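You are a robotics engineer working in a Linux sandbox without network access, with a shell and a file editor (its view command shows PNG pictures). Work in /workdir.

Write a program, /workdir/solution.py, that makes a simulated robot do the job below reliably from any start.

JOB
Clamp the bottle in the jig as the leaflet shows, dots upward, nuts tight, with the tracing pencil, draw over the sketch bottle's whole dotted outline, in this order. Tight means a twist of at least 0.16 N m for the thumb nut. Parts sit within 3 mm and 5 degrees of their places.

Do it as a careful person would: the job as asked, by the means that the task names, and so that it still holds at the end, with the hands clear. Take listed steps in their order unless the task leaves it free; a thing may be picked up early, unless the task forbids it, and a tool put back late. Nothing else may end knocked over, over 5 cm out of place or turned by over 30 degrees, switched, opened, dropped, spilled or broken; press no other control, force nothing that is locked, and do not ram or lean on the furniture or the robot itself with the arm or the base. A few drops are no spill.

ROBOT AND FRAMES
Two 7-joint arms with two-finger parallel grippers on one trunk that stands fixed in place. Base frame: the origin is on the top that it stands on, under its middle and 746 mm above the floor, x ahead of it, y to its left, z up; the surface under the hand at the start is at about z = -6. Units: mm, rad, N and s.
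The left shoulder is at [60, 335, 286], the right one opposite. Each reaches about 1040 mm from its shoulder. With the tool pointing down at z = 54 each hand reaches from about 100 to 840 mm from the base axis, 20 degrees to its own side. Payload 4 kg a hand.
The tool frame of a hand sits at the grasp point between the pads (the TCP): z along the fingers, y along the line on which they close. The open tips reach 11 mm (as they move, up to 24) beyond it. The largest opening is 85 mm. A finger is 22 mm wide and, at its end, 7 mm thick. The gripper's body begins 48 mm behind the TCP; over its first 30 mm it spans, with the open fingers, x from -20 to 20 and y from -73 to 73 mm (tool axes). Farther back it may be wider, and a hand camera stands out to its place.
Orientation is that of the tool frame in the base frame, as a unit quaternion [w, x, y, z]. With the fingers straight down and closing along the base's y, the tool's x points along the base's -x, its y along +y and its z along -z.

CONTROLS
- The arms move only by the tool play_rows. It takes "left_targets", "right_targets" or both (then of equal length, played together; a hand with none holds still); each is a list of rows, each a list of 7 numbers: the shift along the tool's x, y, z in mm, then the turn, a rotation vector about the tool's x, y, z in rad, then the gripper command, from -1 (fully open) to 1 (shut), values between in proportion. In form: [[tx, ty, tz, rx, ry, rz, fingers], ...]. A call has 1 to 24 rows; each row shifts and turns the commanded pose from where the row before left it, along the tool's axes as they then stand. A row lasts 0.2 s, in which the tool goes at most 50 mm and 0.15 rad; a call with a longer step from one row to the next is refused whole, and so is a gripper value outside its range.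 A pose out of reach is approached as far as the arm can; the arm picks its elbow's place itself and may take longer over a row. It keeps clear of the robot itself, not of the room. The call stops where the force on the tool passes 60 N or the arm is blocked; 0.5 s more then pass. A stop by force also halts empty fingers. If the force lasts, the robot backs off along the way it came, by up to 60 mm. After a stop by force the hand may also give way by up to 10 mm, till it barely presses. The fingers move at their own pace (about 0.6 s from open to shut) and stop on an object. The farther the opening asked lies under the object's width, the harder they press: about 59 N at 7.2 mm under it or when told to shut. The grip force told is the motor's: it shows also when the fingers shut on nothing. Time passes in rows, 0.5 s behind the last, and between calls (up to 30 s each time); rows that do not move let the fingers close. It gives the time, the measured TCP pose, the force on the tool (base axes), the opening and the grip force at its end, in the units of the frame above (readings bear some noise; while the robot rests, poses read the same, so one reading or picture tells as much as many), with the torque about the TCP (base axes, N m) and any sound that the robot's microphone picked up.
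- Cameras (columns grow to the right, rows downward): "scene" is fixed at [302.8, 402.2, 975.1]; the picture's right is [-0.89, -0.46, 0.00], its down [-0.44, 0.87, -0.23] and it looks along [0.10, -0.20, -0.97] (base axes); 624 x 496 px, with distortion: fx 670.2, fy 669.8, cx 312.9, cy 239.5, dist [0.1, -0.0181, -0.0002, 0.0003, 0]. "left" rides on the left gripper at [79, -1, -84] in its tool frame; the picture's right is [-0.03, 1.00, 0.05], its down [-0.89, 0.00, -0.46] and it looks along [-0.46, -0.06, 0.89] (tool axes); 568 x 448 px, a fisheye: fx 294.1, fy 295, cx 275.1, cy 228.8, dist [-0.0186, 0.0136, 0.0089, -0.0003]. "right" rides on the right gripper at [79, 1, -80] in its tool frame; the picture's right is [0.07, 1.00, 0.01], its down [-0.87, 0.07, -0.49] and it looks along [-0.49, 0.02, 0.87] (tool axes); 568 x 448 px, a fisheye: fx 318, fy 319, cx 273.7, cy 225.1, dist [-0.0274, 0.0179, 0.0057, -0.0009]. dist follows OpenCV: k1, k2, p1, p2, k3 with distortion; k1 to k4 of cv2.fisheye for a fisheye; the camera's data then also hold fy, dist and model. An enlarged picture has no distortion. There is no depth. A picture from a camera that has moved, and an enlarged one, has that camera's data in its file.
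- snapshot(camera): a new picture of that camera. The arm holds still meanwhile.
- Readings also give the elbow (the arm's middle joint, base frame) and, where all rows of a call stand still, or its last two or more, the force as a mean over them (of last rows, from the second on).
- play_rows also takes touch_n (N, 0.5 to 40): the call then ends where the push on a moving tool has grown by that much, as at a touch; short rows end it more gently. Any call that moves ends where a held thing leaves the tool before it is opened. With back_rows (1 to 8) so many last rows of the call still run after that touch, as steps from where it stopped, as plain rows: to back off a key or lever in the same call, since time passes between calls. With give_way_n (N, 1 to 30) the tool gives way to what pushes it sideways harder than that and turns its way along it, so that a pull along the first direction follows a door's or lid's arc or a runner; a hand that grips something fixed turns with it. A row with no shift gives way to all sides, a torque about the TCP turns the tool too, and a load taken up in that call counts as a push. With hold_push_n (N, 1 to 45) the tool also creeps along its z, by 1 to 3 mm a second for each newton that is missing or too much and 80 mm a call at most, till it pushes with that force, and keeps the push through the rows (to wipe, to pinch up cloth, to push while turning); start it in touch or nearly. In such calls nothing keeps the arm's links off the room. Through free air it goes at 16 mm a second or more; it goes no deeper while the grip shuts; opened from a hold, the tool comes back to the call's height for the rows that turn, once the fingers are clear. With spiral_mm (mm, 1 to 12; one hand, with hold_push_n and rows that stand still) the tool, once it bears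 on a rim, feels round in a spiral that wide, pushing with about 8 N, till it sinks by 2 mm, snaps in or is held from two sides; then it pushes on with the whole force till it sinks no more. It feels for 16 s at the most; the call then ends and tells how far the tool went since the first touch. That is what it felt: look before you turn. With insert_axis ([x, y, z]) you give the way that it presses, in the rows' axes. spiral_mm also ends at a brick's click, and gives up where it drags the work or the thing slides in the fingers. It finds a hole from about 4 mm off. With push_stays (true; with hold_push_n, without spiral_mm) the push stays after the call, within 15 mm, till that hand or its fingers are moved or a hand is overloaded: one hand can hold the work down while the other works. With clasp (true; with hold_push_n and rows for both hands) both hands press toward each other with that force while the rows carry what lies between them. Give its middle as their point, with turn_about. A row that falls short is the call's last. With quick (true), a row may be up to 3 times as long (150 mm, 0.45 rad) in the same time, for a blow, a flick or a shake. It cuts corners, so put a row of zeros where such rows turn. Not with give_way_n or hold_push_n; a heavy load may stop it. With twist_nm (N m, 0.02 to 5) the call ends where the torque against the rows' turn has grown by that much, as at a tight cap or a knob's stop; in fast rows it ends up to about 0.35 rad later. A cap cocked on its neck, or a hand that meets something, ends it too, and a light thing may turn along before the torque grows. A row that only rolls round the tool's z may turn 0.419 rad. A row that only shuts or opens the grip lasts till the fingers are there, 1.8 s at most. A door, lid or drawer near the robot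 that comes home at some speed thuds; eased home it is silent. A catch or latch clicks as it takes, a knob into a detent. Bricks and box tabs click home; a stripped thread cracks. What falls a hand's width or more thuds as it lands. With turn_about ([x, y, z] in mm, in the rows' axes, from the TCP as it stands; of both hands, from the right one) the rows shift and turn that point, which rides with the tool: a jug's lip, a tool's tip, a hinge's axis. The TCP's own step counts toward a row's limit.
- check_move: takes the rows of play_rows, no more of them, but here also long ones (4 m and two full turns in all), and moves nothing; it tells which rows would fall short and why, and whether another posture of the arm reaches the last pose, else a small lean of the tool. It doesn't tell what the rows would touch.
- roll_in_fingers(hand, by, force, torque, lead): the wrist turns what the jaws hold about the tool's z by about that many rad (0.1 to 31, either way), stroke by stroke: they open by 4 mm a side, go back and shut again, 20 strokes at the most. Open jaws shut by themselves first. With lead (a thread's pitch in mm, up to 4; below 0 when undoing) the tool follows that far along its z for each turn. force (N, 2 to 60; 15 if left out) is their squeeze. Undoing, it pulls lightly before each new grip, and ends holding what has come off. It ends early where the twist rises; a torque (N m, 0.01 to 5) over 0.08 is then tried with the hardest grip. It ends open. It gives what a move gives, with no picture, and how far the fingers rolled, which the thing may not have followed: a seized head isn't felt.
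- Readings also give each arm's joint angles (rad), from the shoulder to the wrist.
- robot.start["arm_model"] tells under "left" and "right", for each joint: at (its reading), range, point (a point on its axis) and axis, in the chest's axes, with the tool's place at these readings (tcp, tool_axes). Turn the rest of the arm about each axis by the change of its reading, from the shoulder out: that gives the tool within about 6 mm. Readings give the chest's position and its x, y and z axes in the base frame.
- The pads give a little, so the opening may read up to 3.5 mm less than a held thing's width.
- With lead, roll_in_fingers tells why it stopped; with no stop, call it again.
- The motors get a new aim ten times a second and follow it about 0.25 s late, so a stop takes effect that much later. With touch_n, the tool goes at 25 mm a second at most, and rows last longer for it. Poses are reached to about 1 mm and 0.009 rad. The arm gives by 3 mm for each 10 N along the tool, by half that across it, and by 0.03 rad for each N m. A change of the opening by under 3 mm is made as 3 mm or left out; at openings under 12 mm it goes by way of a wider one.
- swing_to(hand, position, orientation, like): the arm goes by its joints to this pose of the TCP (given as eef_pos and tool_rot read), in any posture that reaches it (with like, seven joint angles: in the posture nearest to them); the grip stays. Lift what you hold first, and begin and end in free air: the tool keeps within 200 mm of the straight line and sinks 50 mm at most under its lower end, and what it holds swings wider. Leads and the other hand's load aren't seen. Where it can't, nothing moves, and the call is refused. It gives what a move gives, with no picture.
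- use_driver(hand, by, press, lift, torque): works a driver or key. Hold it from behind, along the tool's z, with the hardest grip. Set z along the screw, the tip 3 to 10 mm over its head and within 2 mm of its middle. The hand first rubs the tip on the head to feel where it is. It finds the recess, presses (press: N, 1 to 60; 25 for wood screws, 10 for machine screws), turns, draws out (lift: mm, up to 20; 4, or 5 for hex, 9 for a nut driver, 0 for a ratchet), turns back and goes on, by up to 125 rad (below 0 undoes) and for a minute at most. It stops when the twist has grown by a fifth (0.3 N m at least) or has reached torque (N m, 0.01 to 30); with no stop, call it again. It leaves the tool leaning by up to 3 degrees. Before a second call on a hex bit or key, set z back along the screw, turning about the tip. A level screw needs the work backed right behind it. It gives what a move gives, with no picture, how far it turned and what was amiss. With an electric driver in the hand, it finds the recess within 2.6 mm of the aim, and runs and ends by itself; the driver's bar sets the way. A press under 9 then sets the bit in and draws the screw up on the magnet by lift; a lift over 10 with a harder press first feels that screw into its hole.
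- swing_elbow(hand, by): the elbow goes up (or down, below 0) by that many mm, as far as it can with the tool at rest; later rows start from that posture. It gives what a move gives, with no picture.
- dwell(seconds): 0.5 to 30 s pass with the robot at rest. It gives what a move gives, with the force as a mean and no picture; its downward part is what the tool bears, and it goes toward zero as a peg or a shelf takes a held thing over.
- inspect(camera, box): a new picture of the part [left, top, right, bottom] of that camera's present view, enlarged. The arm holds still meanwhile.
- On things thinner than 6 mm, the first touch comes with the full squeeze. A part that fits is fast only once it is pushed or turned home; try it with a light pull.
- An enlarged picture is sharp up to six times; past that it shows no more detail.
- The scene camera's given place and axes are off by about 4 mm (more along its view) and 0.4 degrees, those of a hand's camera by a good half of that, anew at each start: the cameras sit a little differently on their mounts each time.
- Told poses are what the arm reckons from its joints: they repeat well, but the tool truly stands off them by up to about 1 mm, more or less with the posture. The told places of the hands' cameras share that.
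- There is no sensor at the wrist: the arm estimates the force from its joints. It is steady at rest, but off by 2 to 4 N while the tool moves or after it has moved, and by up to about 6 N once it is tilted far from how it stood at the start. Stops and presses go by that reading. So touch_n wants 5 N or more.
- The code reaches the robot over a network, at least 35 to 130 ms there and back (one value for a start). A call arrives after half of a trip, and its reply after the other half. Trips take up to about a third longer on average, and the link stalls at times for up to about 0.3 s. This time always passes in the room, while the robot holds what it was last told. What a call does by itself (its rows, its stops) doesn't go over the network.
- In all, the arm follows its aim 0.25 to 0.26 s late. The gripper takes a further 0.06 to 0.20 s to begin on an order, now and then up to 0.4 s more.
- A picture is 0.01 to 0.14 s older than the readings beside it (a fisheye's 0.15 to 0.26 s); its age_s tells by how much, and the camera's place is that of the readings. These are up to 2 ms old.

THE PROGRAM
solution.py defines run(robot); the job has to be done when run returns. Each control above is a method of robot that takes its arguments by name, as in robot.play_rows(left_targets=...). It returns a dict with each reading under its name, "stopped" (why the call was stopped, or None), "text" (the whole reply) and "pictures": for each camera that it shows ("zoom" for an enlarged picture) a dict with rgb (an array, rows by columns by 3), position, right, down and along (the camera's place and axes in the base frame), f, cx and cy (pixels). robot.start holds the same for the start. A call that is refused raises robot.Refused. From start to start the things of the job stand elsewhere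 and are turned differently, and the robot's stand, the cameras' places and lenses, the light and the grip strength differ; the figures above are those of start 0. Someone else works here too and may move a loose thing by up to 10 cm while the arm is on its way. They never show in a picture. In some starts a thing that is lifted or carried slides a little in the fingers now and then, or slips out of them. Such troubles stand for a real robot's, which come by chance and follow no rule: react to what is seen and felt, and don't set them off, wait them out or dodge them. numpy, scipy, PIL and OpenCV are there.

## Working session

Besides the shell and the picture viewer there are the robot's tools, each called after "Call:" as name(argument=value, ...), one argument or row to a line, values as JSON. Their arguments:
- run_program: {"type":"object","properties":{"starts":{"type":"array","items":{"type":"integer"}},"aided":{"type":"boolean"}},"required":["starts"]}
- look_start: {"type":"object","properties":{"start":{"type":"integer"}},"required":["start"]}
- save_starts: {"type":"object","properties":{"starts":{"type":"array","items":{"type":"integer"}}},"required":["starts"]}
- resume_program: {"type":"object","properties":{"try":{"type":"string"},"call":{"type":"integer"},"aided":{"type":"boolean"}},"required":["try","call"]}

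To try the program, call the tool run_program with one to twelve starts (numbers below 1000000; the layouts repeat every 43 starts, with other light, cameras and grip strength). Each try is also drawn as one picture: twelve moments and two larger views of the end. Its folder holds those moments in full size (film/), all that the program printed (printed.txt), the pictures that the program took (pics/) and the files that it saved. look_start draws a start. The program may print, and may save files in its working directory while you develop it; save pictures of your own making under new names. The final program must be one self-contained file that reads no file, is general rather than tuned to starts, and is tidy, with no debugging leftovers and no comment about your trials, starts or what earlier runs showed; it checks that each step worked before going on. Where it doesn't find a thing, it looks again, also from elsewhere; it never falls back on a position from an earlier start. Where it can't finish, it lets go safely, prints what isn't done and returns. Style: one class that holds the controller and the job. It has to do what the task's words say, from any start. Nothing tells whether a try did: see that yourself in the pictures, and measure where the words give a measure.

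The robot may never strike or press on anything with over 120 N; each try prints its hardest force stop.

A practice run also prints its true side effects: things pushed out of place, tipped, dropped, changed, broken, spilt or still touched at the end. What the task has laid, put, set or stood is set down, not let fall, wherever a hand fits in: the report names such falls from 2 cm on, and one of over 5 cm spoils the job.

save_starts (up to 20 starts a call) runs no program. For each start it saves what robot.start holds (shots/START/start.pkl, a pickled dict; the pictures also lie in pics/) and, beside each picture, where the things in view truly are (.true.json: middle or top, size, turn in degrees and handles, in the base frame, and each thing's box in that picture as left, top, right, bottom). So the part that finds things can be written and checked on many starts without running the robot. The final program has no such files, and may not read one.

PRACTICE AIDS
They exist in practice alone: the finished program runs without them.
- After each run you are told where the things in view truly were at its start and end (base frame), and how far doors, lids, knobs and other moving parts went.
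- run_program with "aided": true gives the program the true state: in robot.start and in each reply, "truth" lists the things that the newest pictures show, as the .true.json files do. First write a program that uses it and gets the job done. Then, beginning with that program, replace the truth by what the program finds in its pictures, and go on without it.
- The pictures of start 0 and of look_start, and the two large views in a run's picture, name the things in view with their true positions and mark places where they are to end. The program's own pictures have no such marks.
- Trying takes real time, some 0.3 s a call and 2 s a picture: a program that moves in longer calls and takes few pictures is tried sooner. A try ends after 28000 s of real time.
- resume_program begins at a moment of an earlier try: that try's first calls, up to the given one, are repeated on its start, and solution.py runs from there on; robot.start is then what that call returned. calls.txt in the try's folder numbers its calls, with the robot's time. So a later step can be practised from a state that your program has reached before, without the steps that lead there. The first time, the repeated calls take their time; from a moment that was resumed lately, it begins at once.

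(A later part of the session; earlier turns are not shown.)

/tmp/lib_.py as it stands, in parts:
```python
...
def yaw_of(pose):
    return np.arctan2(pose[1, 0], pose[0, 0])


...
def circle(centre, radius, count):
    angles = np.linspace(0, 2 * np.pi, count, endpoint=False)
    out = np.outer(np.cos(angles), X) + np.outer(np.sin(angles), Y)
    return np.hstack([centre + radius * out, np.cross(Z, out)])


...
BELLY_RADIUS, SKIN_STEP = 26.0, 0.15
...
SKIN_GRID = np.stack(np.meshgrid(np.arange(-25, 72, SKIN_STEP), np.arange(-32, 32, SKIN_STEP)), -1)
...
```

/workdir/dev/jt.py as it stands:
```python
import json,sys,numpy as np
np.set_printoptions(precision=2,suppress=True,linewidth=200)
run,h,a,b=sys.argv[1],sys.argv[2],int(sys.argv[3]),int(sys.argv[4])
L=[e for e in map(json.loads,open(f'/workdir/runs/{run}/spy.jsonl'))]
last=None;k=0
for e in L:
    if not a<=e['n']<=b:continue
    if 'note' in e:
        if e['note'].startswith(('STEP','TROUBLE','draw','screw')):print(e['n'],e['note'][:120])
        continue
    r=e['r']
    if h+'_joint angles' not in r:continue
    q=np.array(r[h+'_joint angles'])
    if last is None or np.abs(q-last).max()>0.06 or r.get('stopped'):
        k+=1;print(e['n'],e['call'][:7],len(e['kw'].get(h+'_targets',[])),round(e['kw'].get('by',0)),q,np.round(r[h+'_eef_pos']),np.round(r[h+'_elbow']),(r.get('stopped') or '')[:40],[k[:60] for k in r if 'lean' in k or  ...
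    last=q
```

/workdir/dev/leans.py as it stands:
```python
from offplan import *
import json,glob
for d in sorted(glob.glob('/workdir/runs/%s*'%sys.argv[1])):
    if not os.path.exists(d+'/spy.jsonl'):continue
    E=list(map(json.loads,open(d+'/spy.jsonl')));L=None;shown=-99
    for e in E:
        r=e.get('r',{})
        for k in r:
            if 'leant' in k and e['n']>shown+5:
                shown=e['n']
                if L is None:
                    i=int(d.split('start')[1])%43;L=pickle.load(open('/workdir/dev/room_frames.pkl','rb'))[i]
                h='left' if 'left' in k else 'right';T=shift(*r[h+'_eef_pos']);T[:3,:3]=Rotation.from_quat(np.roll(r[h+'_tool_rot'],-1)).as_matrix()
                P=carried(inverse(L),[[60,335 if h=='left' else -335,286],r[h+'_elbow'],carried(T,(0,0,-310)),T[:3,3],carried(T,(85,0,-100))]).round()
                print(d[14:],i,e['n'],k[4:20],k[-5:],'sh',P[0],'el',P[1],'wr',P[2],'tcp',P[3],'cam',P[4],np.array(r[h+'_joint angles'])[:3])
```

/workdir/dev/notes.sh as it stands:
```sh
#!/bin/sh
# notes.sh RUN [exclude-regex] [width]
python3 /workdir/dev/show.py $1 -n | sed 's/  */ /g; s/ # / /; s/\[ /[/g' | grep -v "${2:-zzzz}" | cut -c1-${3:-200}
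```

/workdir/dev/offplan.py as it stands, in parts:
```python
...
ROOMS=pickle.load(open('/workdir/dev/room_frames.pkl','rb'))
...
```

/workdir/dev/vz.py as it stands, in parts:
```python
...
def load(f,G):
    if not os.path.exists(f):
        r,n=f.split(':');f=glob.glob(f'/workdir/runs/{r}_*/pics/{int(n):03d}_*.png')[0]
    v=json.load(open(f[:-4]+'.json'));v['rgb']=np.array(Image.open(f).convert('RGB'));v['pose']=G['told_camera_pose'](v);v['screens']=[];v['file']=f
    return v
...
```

View /tmp/m.png

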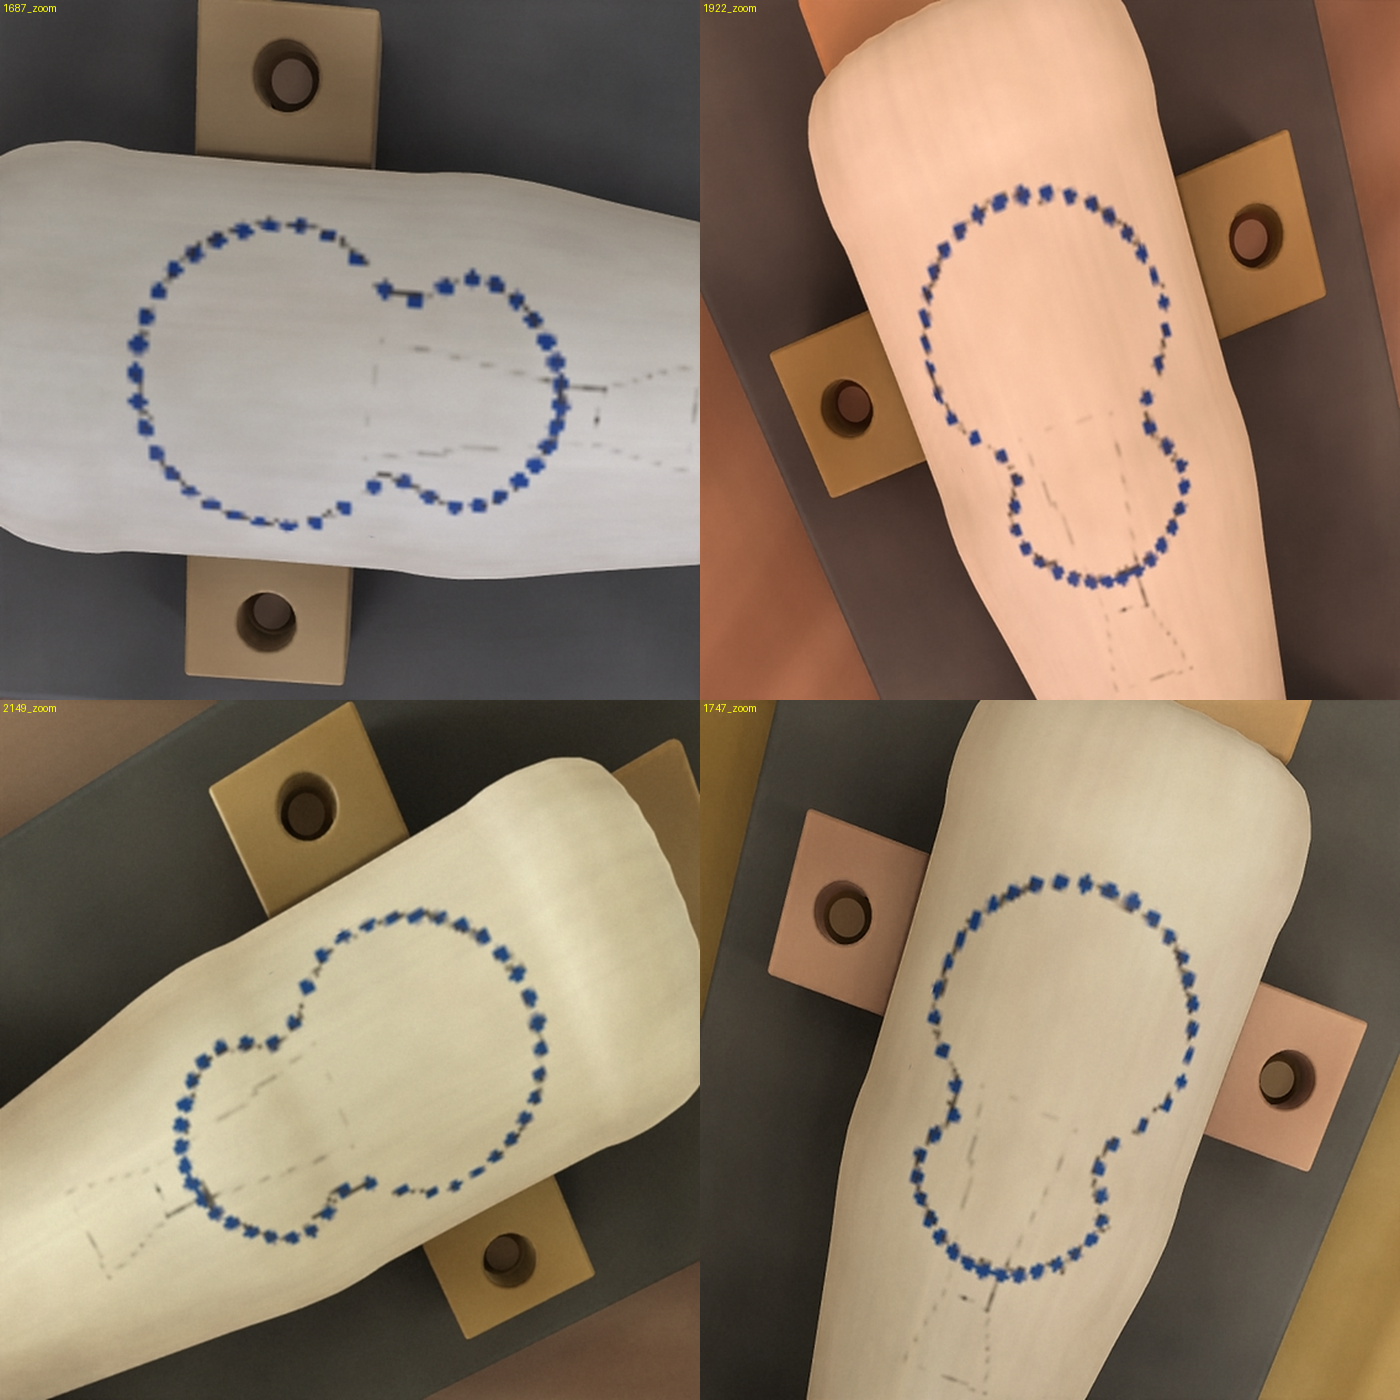

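```bash
cd /workdir/dev && cat ../src/d1_dots.py; grep -n "BOTTLE_BODY" -A3 ../src/b_shapes.py | head -20; ./notes.sh 045_start409 "" 330 | grep -E "^[0-9]+ (trace|marks)" | head -40
```

```text
# ---------------------------------------------------------------- the dotted outline

BELLY_RADIUS, SKIN_STEP = 26.0, 0.15
PENCIL_PUSH, SIDE_GIVE, END_GIVE = 2.6, 0.7, 0.37
SKIN_GRID = np.stack(np.meshgrid(np.arange(-25, 72, SKIN_STEP), np.arange(-32, 32, SKIN_STEP)), -1)


def bottle_radius(x):
    return np.interp(x, *np.transpose(BOTTLE_BODY[:-2]))


def on_bottle(spots):
    """Points in the bottle's frame for spots on its unrolled skin: mm along it, and mm round it from its top."""
    along, angle = spots[..., 0], spots[..., 1] / BELLY_RADIUS
    return np.stack([along, bottle_radius(along) * np.sin(angle), bottle_radius(along) * np.cos(angle)], -1)


def unrolled(view, pose):
    """The bottle's upper side, unrolled over SKIN_GRID: its colours as shares of its own white."""
    image = sample(view["rgb"].astype(np.float32), project(view, carried(pose, on_bottle(SKIN_GRID))))
    image = cv2.GaussianBlur(image, (0, 0), 0.2 / SKIN_STEP) + 10
    return image / (cv2.medianBlur((image - 10).astype(np.uint8), int(3 / SKIN_STEP) * 2 + 1) + 10.0)


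def blue_dots(skin):
    """The spots of the blue dots on an unrolled skin."""
    blue = cv2.GaussianBlur((skin[..., 2] - skin[..., 0]) * (skin[..., 0] < 0.8), (0, 0), 0.4 / SKIN_STEP)
    peaks = (blue == ndimage.maximum_filter(blue, int(2.4 / SKIN_STEP))) & (blue > max(0.06, 0.25 * blue.max()))
    return SKIN_GRID[peaks]


def closed_loop(spots):
    """The largest chain of spots, in the order of the shortest way round it."""
    apart = norm(spots[:, None] - spots)
    labels = connected_components(apart < 7)[1]
    order, rest = [], list(np.flatnonzero(labels == np.bincount(labels).argmax()))
    while rest:
        order.append(rest.pop(apart[order[-1], rest].argmin() if order else 0))
    for _, (i, k) in itertools.product(range(5), itertools.combinations(range(len(order)), 2)):
        a, b, c, d = order[i - 1], order[i], order[k - 1], order[k]
        if apart[a, c] + apart[b, d] < apart[a, b] + apart[c, d] - 1e-6:
            order[i:k] = order[i:k][::-1]
    return spots[order]


def lead_tip(view, pencil):
    """The pixel of a held pencil's tip, found by the bare wood of its point before the white bottle; or None."""
    per_mm, (behind, tip) = view["f"] / gap(view["pose"], pencil)[0], project(view, carried(pencil, [5 * Z, 0 * Z]))
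    half, across = int(8 * per_mm), unit(tip - behind)[::-1] * [1, -1]

    def cone(low, high, more):
        rings = np.vstack([circle(height * Z, 0.3 + 0.23 * height + more, 16)[:, :3] for height in (low, high)])
        corners = cv2.convexHull((project(view, carried(pencil, rings)) - tip + half).round().astype(np.int32))
        return cv2.fillConvexPoly(np.zeros((2 * half + 1,) * 2, np.float32), corners, 1)

    def aside(image, middle):
        return (np.moveaxis(np.indices(image.shape)[::-1], 0, -1) - middle) @ across / per_mm

    image = tones(view, 0.12 * per_mm)
    redness = image[..., 0] - image[..., 2]
    redness = (redness - np.median(redness[image[..., 2] > np.median(image[..., 2])])).clip(0, 0.3)
    around = cone(0, 6, 2) * (1 - cone(2.5, 16, 0.1))
    wood, *sides = [cv2.filter2D(redness, -1, part / (part.sum() + 1e-6))
                    for part in (cone(3, 8, 0), around * (aside(around, half) < 0), around * (aside(around, half) > 0))]
    _, score, _, pixel = cv2.minMaxLoc((wood - np.maximum(*sides)) * (np.abs(aside(wood, tip)) < 2))
    return np.array(pixel, float) if score > 0.12 else None


def evenly(path, spacing):
    """Spots at about that spacing along a path."""
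    lengths = np.append(0, np.cumsum(norm(np.diff(path, axis=0))))
    at = np.linspace(0, lengths[-1], int(lengths[-1] / spacing) + 1, endpoint=False)
    return np.column_stack([np.interp(at, lengths, part) for part in np.transpose(path)])


def downhill_strokes(loop, longest=90):
    """The indices, rising or falling, of short strokes that cover a loop, each of which runs down the bottle's side."""
    depth = ndimage.gaussian_filter1d(np.abs(loop[:, 1]), 8, mode="wrap")
    senses = np.where(np.roll(depth, -1) > depth, 1, -1)
    turns = np.flatnonzero(senses != np.roll(senses, 1))
    return [part for first, last in zip(turns, [*turns[1:], turns[0] + len(loop)])
            for part in np.array_split(np.arange(first, last + 1)[::senses[first]], (last - first) // longest + 1)]


def follow_dots(view, pose, dots):
    """The bottle's pose, close to the given one, that puts its known dots where a view shows them; or None."""
    per_mm, slack = view["f"] / gap(view["pose"], pose)[0], np.array([3, 3, 2, 0.05, 0.01, 0.03])

    def places(spots, twist):
        return project(view, carried(nudged(pose, pose, twist * slack), on_bottle(spots))) / per_mm

    twist = np.zeros(6)
    seen = places(blue_dots(unrolled(view, pose)), twist)
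    shifts = seen[:, None] - places(dots, twist)
    pairs = np.argwhere(norm(shifts) < 12)
    agree = cdist(*[shifts[tuple(pairs.T)]] * 2) < 0.9
    if agree.sum(1).max(initial=0) < 12:
        return None
    which, known = pairs[agree[agree.sum(1).argmax()]].T
    for _ in range(3):
        twist = least_squares(lambda t: np.append((places(dots[known], t) - seen[which]) / 0.2, t), twist).x
        which, known = np.nonzero(cdist(seen, places(dots, twist)) < 0.9)
    return nudged(pose, pose, twist * slack)


def line_offsets(before, after, marks):
    """Where two skins show a new line beside a stroke's marks: each as a spot, the direction across it and the offset."""
    blank = ndimage.minimum_filter(before.min(-1), 5) > 0.88
    darker = ((before - after).mean(-1).clip(-0.2, 0.2) * blank).astype(np.float32)
    path, offsets = evenly(marks, 0.25), np.arange(-4.5, 4.5, 0.1)
    for piece in np.array_split(path, len(path) // 24) if len(path) > 24 else ():
        across = unit(piece[-1] - piece[0])[::-1] * [1, -1]
        cells = (piece[:, None] + np.outer(offsets, across) - SKIN_GRID[0, 0]) / SKIN_STEP
        weight = sample(blank.astype(np.float32), cells).mean(0)
        profile = ndimage.gaussian_filter1d(sample(darker, cells).mean(0) / (weight + 0.15), 3)
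        offset = offsets[profile.argmax()]
        if profile.max() > 0.015 + 2 * np.abs(profile[np.abs(offsets - offset) > 1.5]).max():
            yield *piece.mean(0), *across, offset


def line_drift(offsets, spots):
    """How far beside the spots the pencil's line comes out, by a smooth fit to the offsets seen so far."""
    places, across, sizes = np.split(np.reshape(offsets, (-1, 5)), [2, 4], axis=1)
    among, toward = [np.exp(-cdist(some / [60, 28], places / [60, 28]) ** 2) for some in (places, spots)]
    return toward @ (across * np.linalg.solve(among * (across @ across.T) + 0.4 * np.eye(len(places)), sizes))


def outward_at(spot):
    return unit(on_bottle(spot) * [0, 1, 1])


def skin_height(points):
    """How far points in the bottle's frame lie above its skin."""
    return norm(points[..., 1:]) - bottle_radius(points[..., 0])


def spot_under(point):
    return np.array([point[0], BELLY_RADIUS * np.arctan2(point[1], point[2])])
35:BOTTLE_BODY = [(-50, 14.9), (-47, 17.7), (-42.5, 19.1), (-5, 23.9), (10, 26.2), (20, 26.2), (32, 25.9), (58, 25.9),
36-               (68, 26.2), (74, 25.9), (78.5, 24.5), (81.5, 19), (82, 14), (82, 0)]
37-FACETS, FACET_PHASE = 24, 0.34
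38-# Spots in the jig's frame on which a hand may press, and the farthest points that the pencil's tip goes to.
--
188:        holds.append((6 * lean ** 2 + 15 * roll ** 2, tool, 2 * np.interp(x, *np.transpose(BOTTLE_BODY))))
189-    return holds
190-
191-
--
261:    BOTTLE: gripped(assemble(*[lathe(turn(np.pi / 2 * Y), part) for part in (BOTTLE_NECK, BOTTLE_BODY)],
262-                             radius=85.0, vague=0.4), 52, -15, offsets=(12, 0), rolls=(0, -0.2, 0.2, -0.4, 0.4)),
263-    PENCIL: pinched_round(gripped(pencil_shape(), 17, 44, spins=16, leans=(0, 0.15, -0.15, 0.3, 0.45)), PENCIL_PIVOT),
264-    **dict.fromkeys(NUTS, pinched_round(gripped(nut_shape(), 24, 3.5, spins=16), 9)),
1030 trace 4 0.2 [2.6 4.2 -0.8 2.3 4.8 0.6 1. 4.6 1.8] [0.6 3.8 0.8 0.3 4.6 3. 0.8 3.5]
1036 marks 0.6 1 60 1 0.5 539
1056 trace 4 0.3 [2.6 1.9 1.3 1.8 4. 3.4 3.1 0.4 4.5 3.8 2.4] [1.1 3.3 1.3 0.3 0.6 0.3 5.8 2.3 1.4 2.2]
1062 marks 0.6 1 55 2 0.6 488
1075 trace 5 -0.0 [2.6 3.7 2.3 1.4 2.2 2.7 3. ] [1.9 2.2 2.6 1.2 1. 1.9]
1081 marks 0.6 1 35 3 0.6 435
1103 trace 2 1.0 [2.6 1.7 1.3 1.4 0.2 3.4 3.1 2.9 3.8 5.8 4.7 0.8] [1.4 0.8 4.3 1. 0.5 0.4 2.2 4.8 1.7 3.5 3.4]
1109 marks 0.6 1 77 3 0.6 370
1128 trace 8 0.7 [2.6 2.4 2.3 1.9 2. 0.6 3.3 2.8 2.5 -0.3 0.5] [2.5 1.6 1.9 3.5 1.8 0.9 0.4 1.8 3.3]
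1134 marks 0.6 1 72 3 0.6 310
1150 trace 7 -0.3 [2.6 0.8 2.8 0.7 3.7 4. ] [2.2 2. 3.4 1.6 1.5]
1156 marks 0.6 1 35 4 0.6 267
1176 trace 3 0.4 [2.6 3.5 3.6 3.8 1. 3. 3.9 3.5 3.9 3.1] [0.6 0.7 1.1 3.2 2.5 2.6 2.4 1.8 3.4]
1182 marks 0.6 1 59 5 0.6 205
1202 trace 1 -0.2 [2.6 3.6 2.4 0.8 3.5 2.5 3.6 0.6 5.4 4.8 3.3 -0. 2.4] [1.1 1.4 2.8 1.7 2. 0.2 4.3 1. 0.3 1.1 4.9 3.7]
1208 marks 0.6 1 65 7 0.6 162
1227 trace 7 -0.0 [2.6 -1.1 2. 3.5 2.3 3. 2. 2.9] [3.5 3.3 2.7 1.2 3.6 2.7]
1233 marks 0.6 1 55 7 0.6 109
1255 trace 4 -0.2 [2.6 2.6 3.1 2.1 0.7 1.8 3. 3.3 1.5 2.4 1.1 3.8] [1.5 1.9 2.3 3.5 2. 2. 1.1 2.1 1.2 3.2 2.2]
1261 marks 0.6 1 71 10 0.7 57
1280 trace 4 0.2 [2.6 3.2 4.1 2.9 0. -0. 2.7 1. ] [2.4 0.3 2.5 3.9 3.8 2.9]
1286 marks 0.6 1 49 10 0.7 51
1304 trace 6 0.3 [2.6 1.7 1.7 3.1 4.3 1.4 2.3 3.2 2.6] [1.1 0.3 3.8 1.1 2.6 2.5 1.7 1.4]
1310 marks 0.6 1 39 10 0.7 37
1324 trace 1 0.2 [2.6 3.3 3.4 2.7 2. 2.4] [1. 1. 2.2 2.1 2.7]
1330 marks 0.6 1 13 11 0.7 36
1352 trace 3 0.6 [2.6 2.1 4.8 1.8 1.7 0.6 2.2 5. 4.1 3.9 2.2 -0.5] [1.2 3. 2.3 2. 3.4 2.1 0.1 0.3 0.2 3.8 4. ]
1358 marks 0.6 1 52 11 0.7 22
1376 trace 9 0.5 [2.6 3.1 0.3 1.2 4.2 4.3 1.5 1.8 2. ] [0.9 4.2 2.2 1.2 0.8 2.2 2.9 2.4]
1382 marks 0.6 1 34 11 0.7 20
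1396 trace 5 0.3 [2.6 4.2 4. 3.4 2.1 0.2] [0.9 0.8 1.5 2.9 3.7]
1402 marks 0.6 1 21 11 0.7 19
1422 trace 7 0.0 [2.6 3.9 2.4 2.1 0.9 1.8 4.5 2.1 2.5 3.7] [0.9 0.8 0.7 3.1 2.6 1.3 2.8 3.1 1.2]
1428 marks 0.6 1 35 11 0.7 19
1446 trace 7 0.1 [2.6 2.5 2.3 3.6 2.3 2.7 4.6 2.1 1.9 1. ] [1.4 1.5 2.5 4. 1.4 0.4 1.9 2.6 3.5]
1452 marks 0.6 1 48 12 0.7 11
1472 trace 9 -0.1 [2.6 2.3 3.9 3.9 0.8 1.7 2.9 2.9] [0.8 1.1 2.3 3.2 2.7 2.5 2.3]
1478 marks 0.6 1 41 14 0.6 7
1502 trace 6 0.0 [2.6 2. 1.4 3.9 2.2 1.8 1.8 0.8 1.5 3.4 1.5 2.3] [1.6 1.7 1. 3.1 1.7 2.2 2. 1.4 0.8 2.9 2. ]
1508 marks 0.6 1 46 16 0.8 7
```

```bash
cd /workdir/dev && export OMP_NUM_THREADS=1 && cat > marks.py <<'E'
from offplan import *
import glob,re
out=[]
for run in sys.argv[1:]:
    d='/workdir/runs/'+run;st=pickle.load(open(d+'/end.pkl','rb'))
    f=max(glob.glob(d+'/skin*.png'),key=lambda f:int(re.findall(r'skin(\d+)',f)[0]));im=cv2.imread(f)
    x0,x1,y0,y1=[int(v/SKIN_STEP) for v in(12+25,48+25,-24+32,24+32)];k=3
    im=cv2.resize(im[y0:y1,x0:x1],None,fx=k,fy=k,interpolation=cv2.INTER_CUBIC)
    for m in st['marks']:
        p=((m-SKIN_GRID[0,0])/SKIN_STEP-[x0,y0]+.5)*k;cv2.circle(im,(int(p[0]),int(p[1])),3,(0,0,255),1)
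    out.append(np.vstack([im[:340],im[-340:]]))
cv2.imwrite('/tmp/m.png',np.vstack([np.hstack(out[i:i+2]) for i in range(0,len(out),2)]))
E
python3 marks.py 045_start409 045_start417 045_start418 045_start429
```

```text
(no output)
```

View /tmp/m.png

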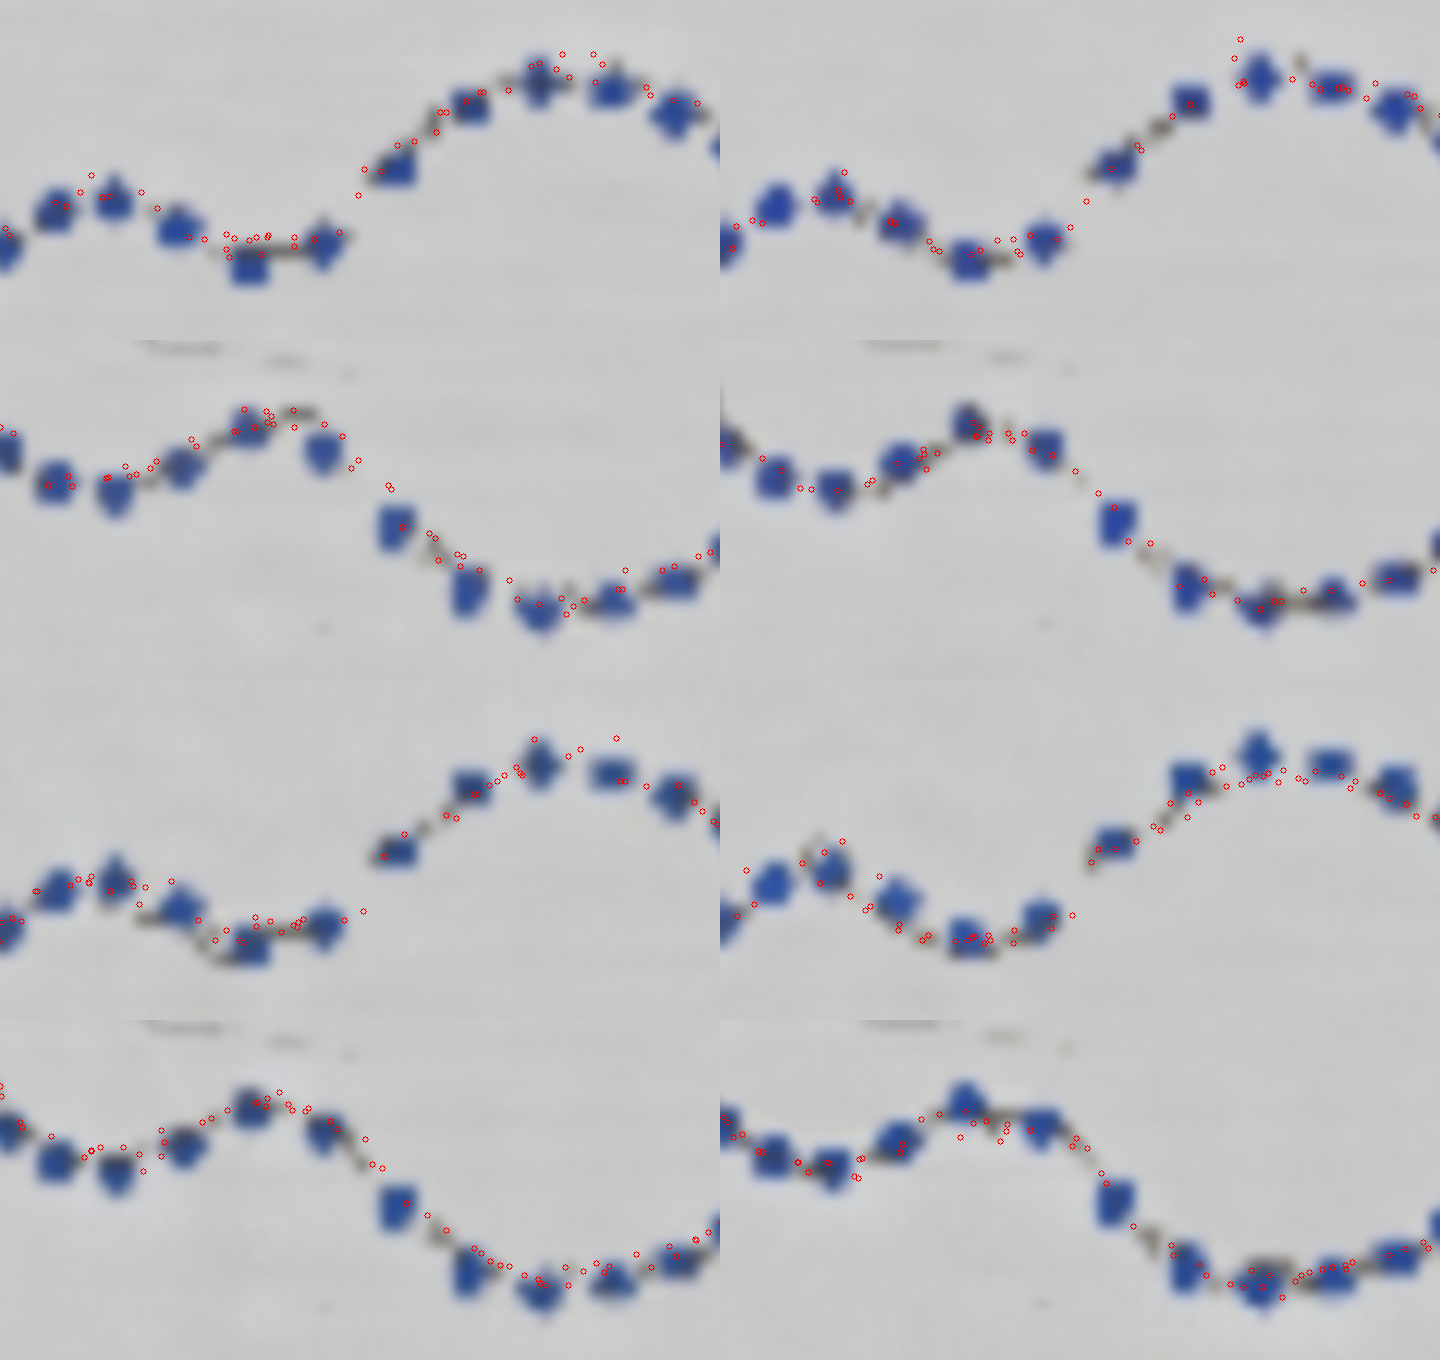

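```bash
cd /workdir/dev; ./notes.sh 045_start406 | grep -E "leaflet|room" | head; python3 jt.py 045_start406 left 0 45 | cut -c1-230; python3 jt.py 045_start406 left 1255 1320 | cut -c1-230; python3 -c "
from offplan import *
print(ROOMS[19],np.degrees(yaw_of(ROOMS[19])));print(pickle.load(open('../runs/045_start406/end.pkl','rb'))['room'])"
```

```text
7 leaflet 0.7382591366767883 [550. -80. -6.] -36.000000000000014
7 room -46.31324031235483
0 start 0 0 [ 0.95  0.48  0.06  1.09 -0.03  1.57  2.25] [369. -73. 351.] [177. 176. 660.]  []
0 STEP finding the kit 0
24 play_ro 7 0 [ 1.18  0.23  0.11  1.46 -0.01  1.48  1.19] [245. -27. 352.] [101. 244. 696.]  []
25 play_ro 7 0 [1.13 0.01 0.21 1.65 0.04 1.53 0.45] [254.  93. 372.] [ 67. 329. 707.]  []
26 play_ro 2 0 [ 1.05 -0.05  0.27  1.69  0.08  1.54  0.33] [276. 147. 377.] [ 54. 351. 706.]  []
27 play_ro 2 0 [ 1.06 -0.13  0.42  1.73  0.13  1.56  0.21] [293. 209. 382.] [ 39. 380. 703.]  []
29 play_ro 2 0 [ 0.95 -0.2   0.47  1.77  0.19  1.58  0.1 ] [299. 276. 387.] [ 17. 401. 698.]  []
31 play_ro 2 0 [ 0.88 -0.29  0.53  1.79  0.26  1.61 -0.02] [290. 342. 394.] [-11. 425. 689.]  []
32 swing_e 0 47 [ 0.73 -0.27  0.44  1.79  0.23  1.6   0.03] [290. 342. 394.] [-18. 408. 692.]  ['left hand out of reach, approached as far as the arm can']
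33 play_ro 2 0 [ 0.62 -0.35  0.47  1.81  0.29  1.63 -0.09] [265. 399. 398.] [-53. 418. 682.]  []
34 swing_e 0 48 [ 0.49 -0.33  0.4   1.81  0.26  1.62 -0.03] [265. 399. 398.] [-56. 399. 684.]  ['left hand out of reach, approached as far as the arm can']
35 play_ro 2 0 [ 0.48 -0.35  0.4   1.82  0.27  1.62 -0.05] [260. 405. 399.] [-63. 400. 682.] stopped in row 2 (left hand): the arm wa ['the left wrist leant on something, up to 25 N']
36 swing_e 0 47 [ 0.36 -0.33  0.34  1.82  0.24  1.61  0.  ] [260. 405. 399.] [-64. 383. 684.]  ['left hand out of reach, approached as far as the arm can']
37 play_ro 2 0 [ 0.42 -0.28  0.31  1.8   0.21  1.59  0.08] [278. 374. 396.] [-42. 382. 691.]  []
39 play_ro 2 0 [ 0.52 -0.2   0.23  1.77  0.15  1.58  0.18] [297. 311. 390.] [ -9. 375. 699.]  []
1255 play_ro 1 0 [-2.19 -0.18  0.02  1.79  0.    1.53 -1.29] [-81. 524. 378.] [ 98. 266. 700.]  []
1265 play_ro 2 0 [-2.15 -0.18 -0.04  1.83 -0.01  1.49 -1.12] [-58. 535. 365.] [ 97. 264. 700.]  []
1266 play_ro 2 0 [-2.08 -0.18 -0.06  1.88 -0.01  1.45 -0.95] [-36. 542. 352.] [ 93. 259. 699.]  []
1267 play_ro 2 0 [-2.   -0.2  -0.07  1.88 -0.01  1.46 -0.76] [-14. 547. 355.] [ 91. 249. 698.]  []
1268 play_ro 2 0 [-1.97 -0.23 -0.12  1.89 -0.02  1.46 -0.57] [  8. 549. 358.] [ 92. 239. 696.]  []
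1269 play_ro 2 0 [-1.88 -0.25 -0.12  1.89 -0.02  1.47 -0.38] [ 28. 549. 362.] [ 86. 230. 694.]  []
1270 play_ro 2 0 [-1.8  -0.27 -0.11  1.89 -0.02  1.47 -0.2 ] [ 43. 546. 366.] [ 81. 218. 691.]  ['the left wrist leant on something, up to 34 N']
1271 play_ro 2 0 [-1.8  -0.28 -0.12  1.89 -0.02  1.47 -0.15] [ 45. 545. 367.] [ 81. 216. 690.] stopped in row 2 (left hand): the arm wa ['the left wrist leant on something, up to 57 N']
1273 play_ro 2 0 [-1.83 -0.26 -0.12  1.89 -0.02  1.46 -0.3 ] [ 38. 548. 364.] [ 83. 222. 692.]  ['the left wrist leant on something, up to 28 N']
1274 play_ro 2 0 [-1.89 -0.24 -0.09  1.89 -0.02  1.46 -0.48] [ 17. 549. 360.] [ 87. 233. 694.]  []
1274 TROUBLE the left hand was stopped on its way
1276 STEP tracing the outline 1628
1277 play_ro 2 0 [-1.87 -0.27 -0.05  1.93 -0.05  1.41 -0.21] [ 22. 551. 356.] [ 88. 220. 691.]  []
1278 play_ro 2 0 [-1.79 -0.3   0.03  1.97 -0.07  1.36  0.04] [ 26. 552. 351.] [ 83. 206. 687.]  []
1279 play_ro 2 0 [-1.71 -0.34  0.1   2.   -0.08  1.31  0.29] [ 31. 554. 350.] [ 74. 191. 683.]  []
1281 play_ro 7 0 [-1.43 -0.49  0.27  2.12 -0.09  1.16  1.06] [ 56. 558. 349.] [ 27. 137. 658.]  []
1282 swing_e 0 47 [-1.56 -0.47  0.21  2.12 -0.15  1.17  1.15] [ 56. 558. 349.] [ 53. 140. 661.]  ['left hand out of reach, approached as far as the arm can']
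1283 play_ro 2 0 [-1.47 -0.47  0.21  2.12 -0.13  1.14  1.32] [ 70. 565. 352.] [ 36. 141. 661.]  []
1285 play_ro 2 0 [-1.39 -0.46  0.12  2.04 -0.07  1.22  1.36] [ 96. 564. 372.] [ 22. 150. 664.]  []
1287 play_ro 2 0 [-1.32 -0.44  0.03  1.95 -0.04  1.31  1.45] [123. 554. 392.] [ 11. 158. 667.]  []
1289 play_ro 2 0 [-1.24 -0.42 -0.06  1.86 -0.01  1.43  1.51] [151. 532. 413.] [ -2. 168. 669.]  []
1291 play_ro 2 0 [-1.2  -0.45 -0.09  1.84 -0.    1.51  1.57] [154. 508. 422.] [-12. 160. 664.] stopped in row 2 (left hand): the arm wa ['the left wrist leant on something, up to 37 N']
1293 play_ro 2 0 [-1.27 -0.43 -0.01  1.91 -0.02  1.37  1.46] [137. 544. 402.] [  2. 164. 668.]  []
1294 play_ro 2 0 [-1.35 -0.45  0.08  1.99 -0.06  1.27  1.4 ] [110. 560. 382.] [ 16. 155. 666.]  []
1295 TROUBLE the left hand was stopped on its way
1297 STEP tracing the outline 1653
[[  0.69   0.72   0.   599.13]
 [ -0.72   0.69   0.    -7.1 ]
 [  0.     0.     1.    -2.  ]
 [  0.     0.     0.     1.  ]] -46.459155902616466
[[  0.69   0.72   0.   602.31]
 [ -0.72   0.69   0.    -8.  ]
 [  0.     0.     1.    -6.  ]
 [  0.     0.     0.     1.  ]]
```

```bash
cd /workdir/dev && python3 leans.py 0 2>&1 | cut -c1-200 | tail -40
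```

```text
012_start19 19 10 left forearm lea  54 N sh [-619. -155.  288.] el [-642. -169.  708.] wr [-387.   14.  702.] tcp [-384.   18.  392.] cam [-301.   30.  494.] [ 0.26 -0.07  0.09]
012_start19 19 24 left forearm lea 160 N sh [-619. -155.  288.] el [-643. -170.  708.] wr [-400.   31.  706.] tcp [-401.   31.  396.] cam [-325.   70.  496.] [ 0.21 -0.07  0.11]
012_start19 19 33 left forearm lea 166 N sh [-619. -155.  288.] el [-640. -170.  708.] wr [-400.   32.  705.] tcp [-399.   32.  395.] cam [-339.   92.  495.] [ 0.17 -0.07  0.07]
012_start19 19 40 left wrist leant  21 N sh [-619. -155.  288.] el [-641. -164.  708.] wr [-352.  -43.  703.] tcp [-351.  -42.  393.] cam [-396. -114.  493.] [ 0.41 -0.06  0.01]
012_start29 29 10 left upper arm l  64 N sh [-416.   28.  292.] el [-437.  -41.  707.] wr [-127.   14.  708.] tcp [-127.   23.  398.] cam [-77.  88. 500.] [-1.31 -0.14 -1.19]
012_start29 29 24 left upper arm l  68 N sh [-416.   28.  292.] el [-439.  -39.  707.] wr [-131.   18.  709.] tcp [-128.   29.  399.] cam [-58.  72. 501.] [-1.27 -0.14 -1.15]
012_start29 29 31 left upper arm l  39 N sh [-416.   28.  292.] el [-510.  -44.  697.] wr [-242. -207.  706.] tcp [-241. -208.  396.] cam [-156. -201.  496.] [-0.62 -0.26 -1.23]
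012_start29 29 42 left upper arm l  58 N sh [-416.   28.  292.] el [-493.  -45.  700.] wr [-207. -175.  707.] tcp [-197. -165.  398.] cam [-115. -177.  500.] [-0.73 -0.23 -1.22]
012_start4 4 10 left wrist leant  58 N sh [-560. -195.  293.] el [-580. -208.  713.] wr [-379.   34.  705.] tcp [-381.   31.  395.] cam [-327.   98.  494.] [ 0.31 -0.07  0.27]
012_start4 4 24 left wrist leant  32 N sh [-560. -195.  293.] el [-580. -208.  713.] wr [-379.   34.  705.] tcp [-382.   32.  395.] cam [-329.  100.  494.] [ 0.3  -0.07  0.27]
012_start4 4 30 left forearm lea o 5 N sh [-560. -195.  293.] el [-581. -198.  713.] wr [-268. -218.  707.] tcp [-267. -216.  397.] cam [-217. -148.  498.] [ 0.7  -0.05 -0.28]
013_start11 11 10 left forearm lea  37 N sh [-619.  -71.  289.] el [-641.  -83.  709.] wr [-385.  100.  706.] tcp [-381.  102.  396.] cam [-298.  108.  497.] [ 0.24 -0.06  0.09]
013_start11 11 24 left forearm lea 193 N sh [-619.  -71.  289.] el [-642.  -83.  709.] wr [-388.  102.  707.] tcp [-386.  103.  397.] cam [-303.  119.  498.] [ 0.23 -0.07  0.1 ]
013_start11 11 33 left forearm lea  16 N sh [-619.  -71.  289.] el [-640.  -84.  709.] wr [-375.   85.  704.] tcp [-373.   84.  394.] cam [-313.  144.  494.] [ 0.22 -0.06  0.02]
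013_start22 22 10 left wrist leant 273 N sh [-596.  -89.  292.] el [-619.  -95.  712.] wr [-359.   83.  706.] tcp [-362.   82.  396.] cam [-278.  101.  495.] [ 0.52 -0.07  0.32]
013_start22 22 25 left wrist leant  23 N sh [-596.  -89.  292.] el [-619.  -95.  712.] wr [-362.   86.  705.] tcp [-368.   83.  396.] cam [-286.  112.  494.] [ 0.5  -0.07  0.31]
013_start22 22 31 left forearm lea  12 N sh [-596.  -89.  292.] el [-616.  -88.  712.] wr [-307. -143.  706.] tcp [-307. -143.  396.] cam [-249.  -80.  496.] [ 0.8  -0.05 -0.18]
013_start25 25 10 left wrist leant o 9 N sh [-555. -158.  294.] el [-577. -170.  714.] wr [-368.   66.  706.] tcp [-369.   63.  396.] cam [-315.  130.  495.] [ 0.33 -0.07  0.31]
013_start25 25 24 left wrist leant o 9 N sh [-555. -158.  294.] el [-577. -170.  714.] wr [-369.   66.  706.] tcp [-369.   63.  396.] cam [-315.  130.  495.] [ 0.33 -0.07  0.31]
013_start25 25 30 left wrist leant o 9 N sh [-555. -158.  294.] el [-575. -160.  714.] wr [-262. -191.  706.] tcp [-263. -192.  396.] cam [-209. -125.  496.] [ 0.72 -0.05 -0.24]
013_start25 25 38 left wrist leant o 7 N sh [-555. -158.  294.] el [-572. -170.  714.] wr [-366.   67.  706.] tcp [-372.   59.  396.] cam [-316.  128.  493.] [ 0.28 -0.06  0.26]
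013_start33 33 10 left wrist leant  26 N sh [-587. -138.  291.] el [-606. -151.  711.] wr [-365.   50.  705.] tcp [-364.   49.  395.] cam [-287.   84.  495.] [ 0.18 -0.06  0.1 ]
013_start33 33 24 left forearm lea  33 N sh [-587. -138.  291.] el [-606. -151.  711.] wr [-365.   50.  705.] tcp [-364.   49.  395.] cam [-290.   90.  495.] [ 0.17 -0.06  0.09]
013_start33 33 30 left forearm lea o 7 N sh [-587. -138.  291.] el [-608. -142.  711.] wr [-301. -204.  705.] tcp [-300. -202.  395.] cam [-240. -142.  495.] [ 0.55 -0.05 -0.43]
013_start33 33 38 left forearm lea  15 N sh [-587. -138.  291.] el [-607. -153.  711.] wr [-366.   50.  705.] tcp [-365.   46.  396.] cam [-304.  107.  495.] [ 0.14 -0.06  0.07]
013_start35 35 10 left forearm lea 230 N sh [-605. -103.  290.] el [-628. -110.  710.] wr [-373.   73.  706.] tcp [-373.   75.  396.] cam [-296.  110.  496.] [ 0.43 -0.07  0.31]
013_start35 35 24 left forearm lea  39 N sh [-605. -103.  290.] el [-628. -110.  710.] wr [-373.   73.  706.] tcp [-374.   75.  396.] cam [-298.  113.  496.] [ 0.43 -0.07  0.31]
013_start35 35 30 left forearm lea o 8 N sh [-605. -103.  290.] el [-626. -101.  710.] wr [-320. -174.  704.] tcp [-320. -173.  394.] cam [-259. -114.  494.] [ 0.77 -0.05 -0.21]
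013_start35 35 38 left wrist leant o 8 N sh [-605. -103.  290.] el [-631. -112.  710.] wr [-376.   71.  707.] tcp [-377.   71.  397.] cam [-316.  130.  497.] [ 0.37 -0.07  0.25]
013_start38 38 10 left forearm lea 276 N sh [-620. -109.  290.] el [-643. -119.  710.] wr [-385.   61.  706.] tcp [-390.   56.  396.] cam [-305.   78.  495.] [ 0.35 -0.07  0.19]
013_start38 38 24 left wrist leant 152 N sh [-620. -109.  290.] el [-646. -121.  710.] wr [-381.   50.  708.] tcp [-387.   47.  398.] cam [-304.   72.  496.] [ 0.36 -0.07  0.16]
013_start38 38 33 left forearm lea 528 N sh [-620. -109.  290.] el [-644. -122.  710.] wr [-386.   58.  707.] tcp [-387.   57.  397.] cam [-325.  116.  497.] [ 0.29 -0.07  0.13]
041_start355 11 967 left upper arm l  81 N sh [-619.  -71.  289.] el [-392.   39.  627.] wr [-252. -139.  409.] tcp [-105. -265.  167.] cam [-162. -301.  280.] [ 0.36  0.65 -0.88]
041_start355 11 988 left upper arm l  30 N sh [-619.  -71.  289.] el [-466.   42.  665.] wr [-278. -141.  492.] tcp [-200. -207.  199.] cam [-175. -248.  321.] [ 0.18  0.48 -1.1 ]
043_start374 30 210 left upper arm l  22 N sh [-609. -102.  286.] el [-695.    7.  681.] wr [-580. -276.  760.] tcp [-582. -275.  450.] cam [-569. -359.  549.] [ 1.62 -0.34 -0.3 ]
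043_start383 39 236 left wrist leant  51 N sh [-562. -152.  288.] el [-539. -219.  703.] wr [-756.    3.  651.] tcp [-757.    6.  341.] cam [-823.   59.  442.] [-1.09 -0.17  0.44]
043_start398 11 810 left upper arm l  37 N sh [-619.  -71.  289.] el [-434.   52.  647.] wr [-309. -135.  427.] tcp [-136. -284.  218.] cam [-221. -310.  315.] [ 0.23  0.56 -1.04]
045_start406 19 35 left wrist leant  25 N sh [-619. -155.  288.] el [-751. -199.  684.] wr [-512.    3.  708.] tcp [-533.   38.  401.] cam [-466.   86.  503.] [ 0.48 -0.35  0.4 ]
045_start406 19 1270 left wrist leant  34 N sh [-619. -155.  288.] el [-520. -220.  693.] wr [-770.  -29.  678.] tcp [-783.  -22.  368.] cam [-856.   11.  472.] [-1.8  -0.27 -0.11]
045_start406 19 1291 left wrist leant  37 N sh [-619. -155.  288.] el [-542. -328.  666.] wr [-643.  -36.  724.] tcp [-680.   32.  424.] cam [-588.   40.  518.] [-1.2  -0.45 -0.09]
```

```bash
cd /workdir/dev && python3 jt.py 045_start417 right 195 230 | cut -c1-250; python3 jt.py 045_start417 left 190 240 | cut -c1-250; python3 - <<'E'
import json
for run in ('045_start417','045_start425'):
    for e in map(json.loads,open(f'/workdir/runs/{run}/spy.jsonl')):
        r=e.get('r',{});s=r.get('stopped')
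        if s and 'touch' not in s[:70] and 'elbow' not in e['call']:print(run,e['n'],s[:260])
E
```

```text
195 swing_e 0 40 [-0.37  0.16  1.19  1.98 -0.17  1.11  0.23] [ 115. -645.  249.] [ 125. -365.  700.]  ['left hand out of reach, approached as far as the arm can']
205 play_ro 7 0 [-0.34  0.17  1.16  1.98 -0.17  1.1   0.22] [ 135. -643.  246.] [ 129. -364.  700.] stopped in row 3 (left hand): the force  []
208 TROUBLE the right hand was stopped on its way
210 STEP fitting the neck chock 257
215 TROUBLE the left hand was stopped on its way
217 STEP fitting the neck chock 268
219 play_ro 7 0 [-1.12  0.55  1.09  1.58 -0.5   1.32  0.48] [ -42. -769.  250.] [ 150. -537.  641.]  []
220 swing_e 0 74 [-1.44  0.41  0.53  1.57 -0.21  1.22  0.21] [ -42. -769.  250.] [  77. -501.  670.]  ['right hand out of reach, approached as far as the arm can']
226 TROUBLE the left hand was stopped on its way
228 STEP fitting the neck chock 285
230 play_ro 7 0 [-1.23  0.38  0.26  1.63 -0.05  1.14  0.49] [ 115. -769.  237.] [ 108. -481.  676.]  []
190 play_ro 2 0 [ 0.39 -0.34  0.15  1.69  0.36  2.05  0.08] [170. 409. 464.] [-66. 388. 683.]  []
192 play_ro 2 0 [ 0.04 -0.39  0.09  1.67  0.48  2.05  0.26] [130. 467. 488.] [-100.  342.  675.]  []
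194 play_ro 2 0 [-0.18 -0.43  0.07  1.67  0.56  1.99  0.26] [ 98. 501. 498.] [-115.  304.  668.]  []
196 play_ro 2 0 [-0.34 -0.46  0.07  1.72  0.59  1.91  0.15] [ 78. 520. 493.] [-116.  273.  664.]  []
198 play_ro 3 0 [-0.43 -0.46  0.1   1.75  0.62  1.85 -0.01] [ 57. 536. 487.] [-112.  256.  663.]  []
200 play_ro 3 0 [-0.53 -0.46  0.16  1.75  0.61  1.81 -0.15] [ 35. 547. 480.] [-104.  241.  663.]  []
201 swing_e 0 43 [-1.17 -0.44 -0.07  1.73  0.42  1.64  0.19] [ 34. 546. 479.] [-15. 167. 667.]  ['left hand out of reach, approached as far as the arm can']
202 play_ro 3 0 [-1.25 -0.43  0.    1.73  0.39  1.6   0.04] [ 10. 553. 474.] [  0. 165. 668.]  []
203 play_ro 2 0 [-1.21 -0.45  0.06  1.72  0.36  1.6   0.15] [ 12. 551. 473.] [ -9. 163. 666.]  []
205 play_ro 0 0 [-1.2  -0.43  0.05  1.72  0.38  1.61  0.15] [ 11. 552. 474.] [ -8. 168. 668.] stopped in row 3 (left hand): the force  []
208 TROUBLE the right hand was stopped on its way
210 STEP fitting the neck chock 257
212 play_ro 2 0 [-1.19 -0.41  0.13  1.66  0.23  1.68  0.13] [ 37. 540. 473.] [ -7. 178. 673.]  []
214 play_ro 2 0 [-1.19 -0.43  0.08  1.71  0.37  1.61  0.15] [  8. 554. 474.] [-10. 170. 669.]  []
215 TROUBLE the left hand was stopped on its way
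217 STEP fitting the neck chock 268
223 play_ro 2 0 [-1.09 -0.47  0.2   1.74  0.32  1.62  0.38] [  8. 543. 461.] [-32. 165. 662.]  []
225 play_ro 2 0 [-1.2  -0.42  0.07  1.71  0.37  1.61  0.16] [  8. 554. 474.] [ -7. 171. 670.]  []
226 TROUBLE the left hand was stopped on its way
228 STEP fitting the neck chock 285
045_start417 205 stopped in row 3 (left hand): the force on the tool passed its limit at 64 N (the readings are from after the stop); the commanded pose is now the measured one
045_start417 282 stopped in row 8 (right hand): the force on the tool changed by as much as was asked; the commanded pose now lies on the row's line, as far along as the tool got
045_start417 345 stopped in row 8 (right hand): the force on the tool changed by as much as was asked; the commanded pose now lies on the row's line, as far along as the tool got
045_start417 398 stopped in row 12 (right hand): the force on the tool changed by as much as was asked; the commanded pose now lies on the row's line, as far along as the tool got
045_start417 562 stopped in row 5 (right hand): the force on the tool changed by as much as was asked; the commanded pose now lies on the row's line, as far along as the tool got
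045_start417 624 stopped in row 5 (right hand): the force on the tool changed by as much as was asked; the commanded pose now lies on the row's line, as far along as the tool got
045_start425 220 stopped in row 9 (left hand): the force on the tool changed by as much as was asked; the commanded pose now lies on the row's line, as far along as the tool got
045_start425 362 stopped in row 12 (right hand): the force on the tool changed by as much as was asked; the commanded pose now lies on the row's line, as far along as the tool got
045_start425 404 stopped in row 2 (left hand): the held thing left the tool; the commanded pose is now the measured one
045_start425 635 stopped in row 2 (left hand): the force on the tool passed its limit at 68 N (the readings are from after the stop); the commanded pose is now the measured one
045_start425 682 stopped in row 5 (right hand): the force on the tool changed by as much as was asked; the commanded pose now lies on the row's line, as far along as the tool got
045_start425 716 stopped in row 2 (left hand): the force on the tool passed its limit at 65 N (the readings are from after the stop); the commanded pose is now the measured one
045_start425 720 stopped in row 2 (left hand): the force on the tool passed its limit at 61 N (the readings are from after the stop); the commanded pose is now the measured one
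045_start425 747 stopped in row 2 (left hand): the force on the tool passed its limit at 80 N (the readings are from after the stop); the commanded pose is now the measured one
045_start425 797 stopped in row 5 (left hand): the force on the tool changed by as much as was asked; the commanded pose now lies on the row's line, as far along as the tool got
045_start425 988 stopped in row 4 (left hand): the held thing left the tool; the commanded pose is now the measured one
045_start425 1055 stopped in row 2 (left hand): the force on the tool passed its limit at 68 N (the readings are from after the stop); the commanded pose is now the measured one
045_start425 1089 stopped in row 2 (left hand): the force on the tool passed its limit at 66 N (the readings are from after the stop); the commanded pose is now the measured one
```

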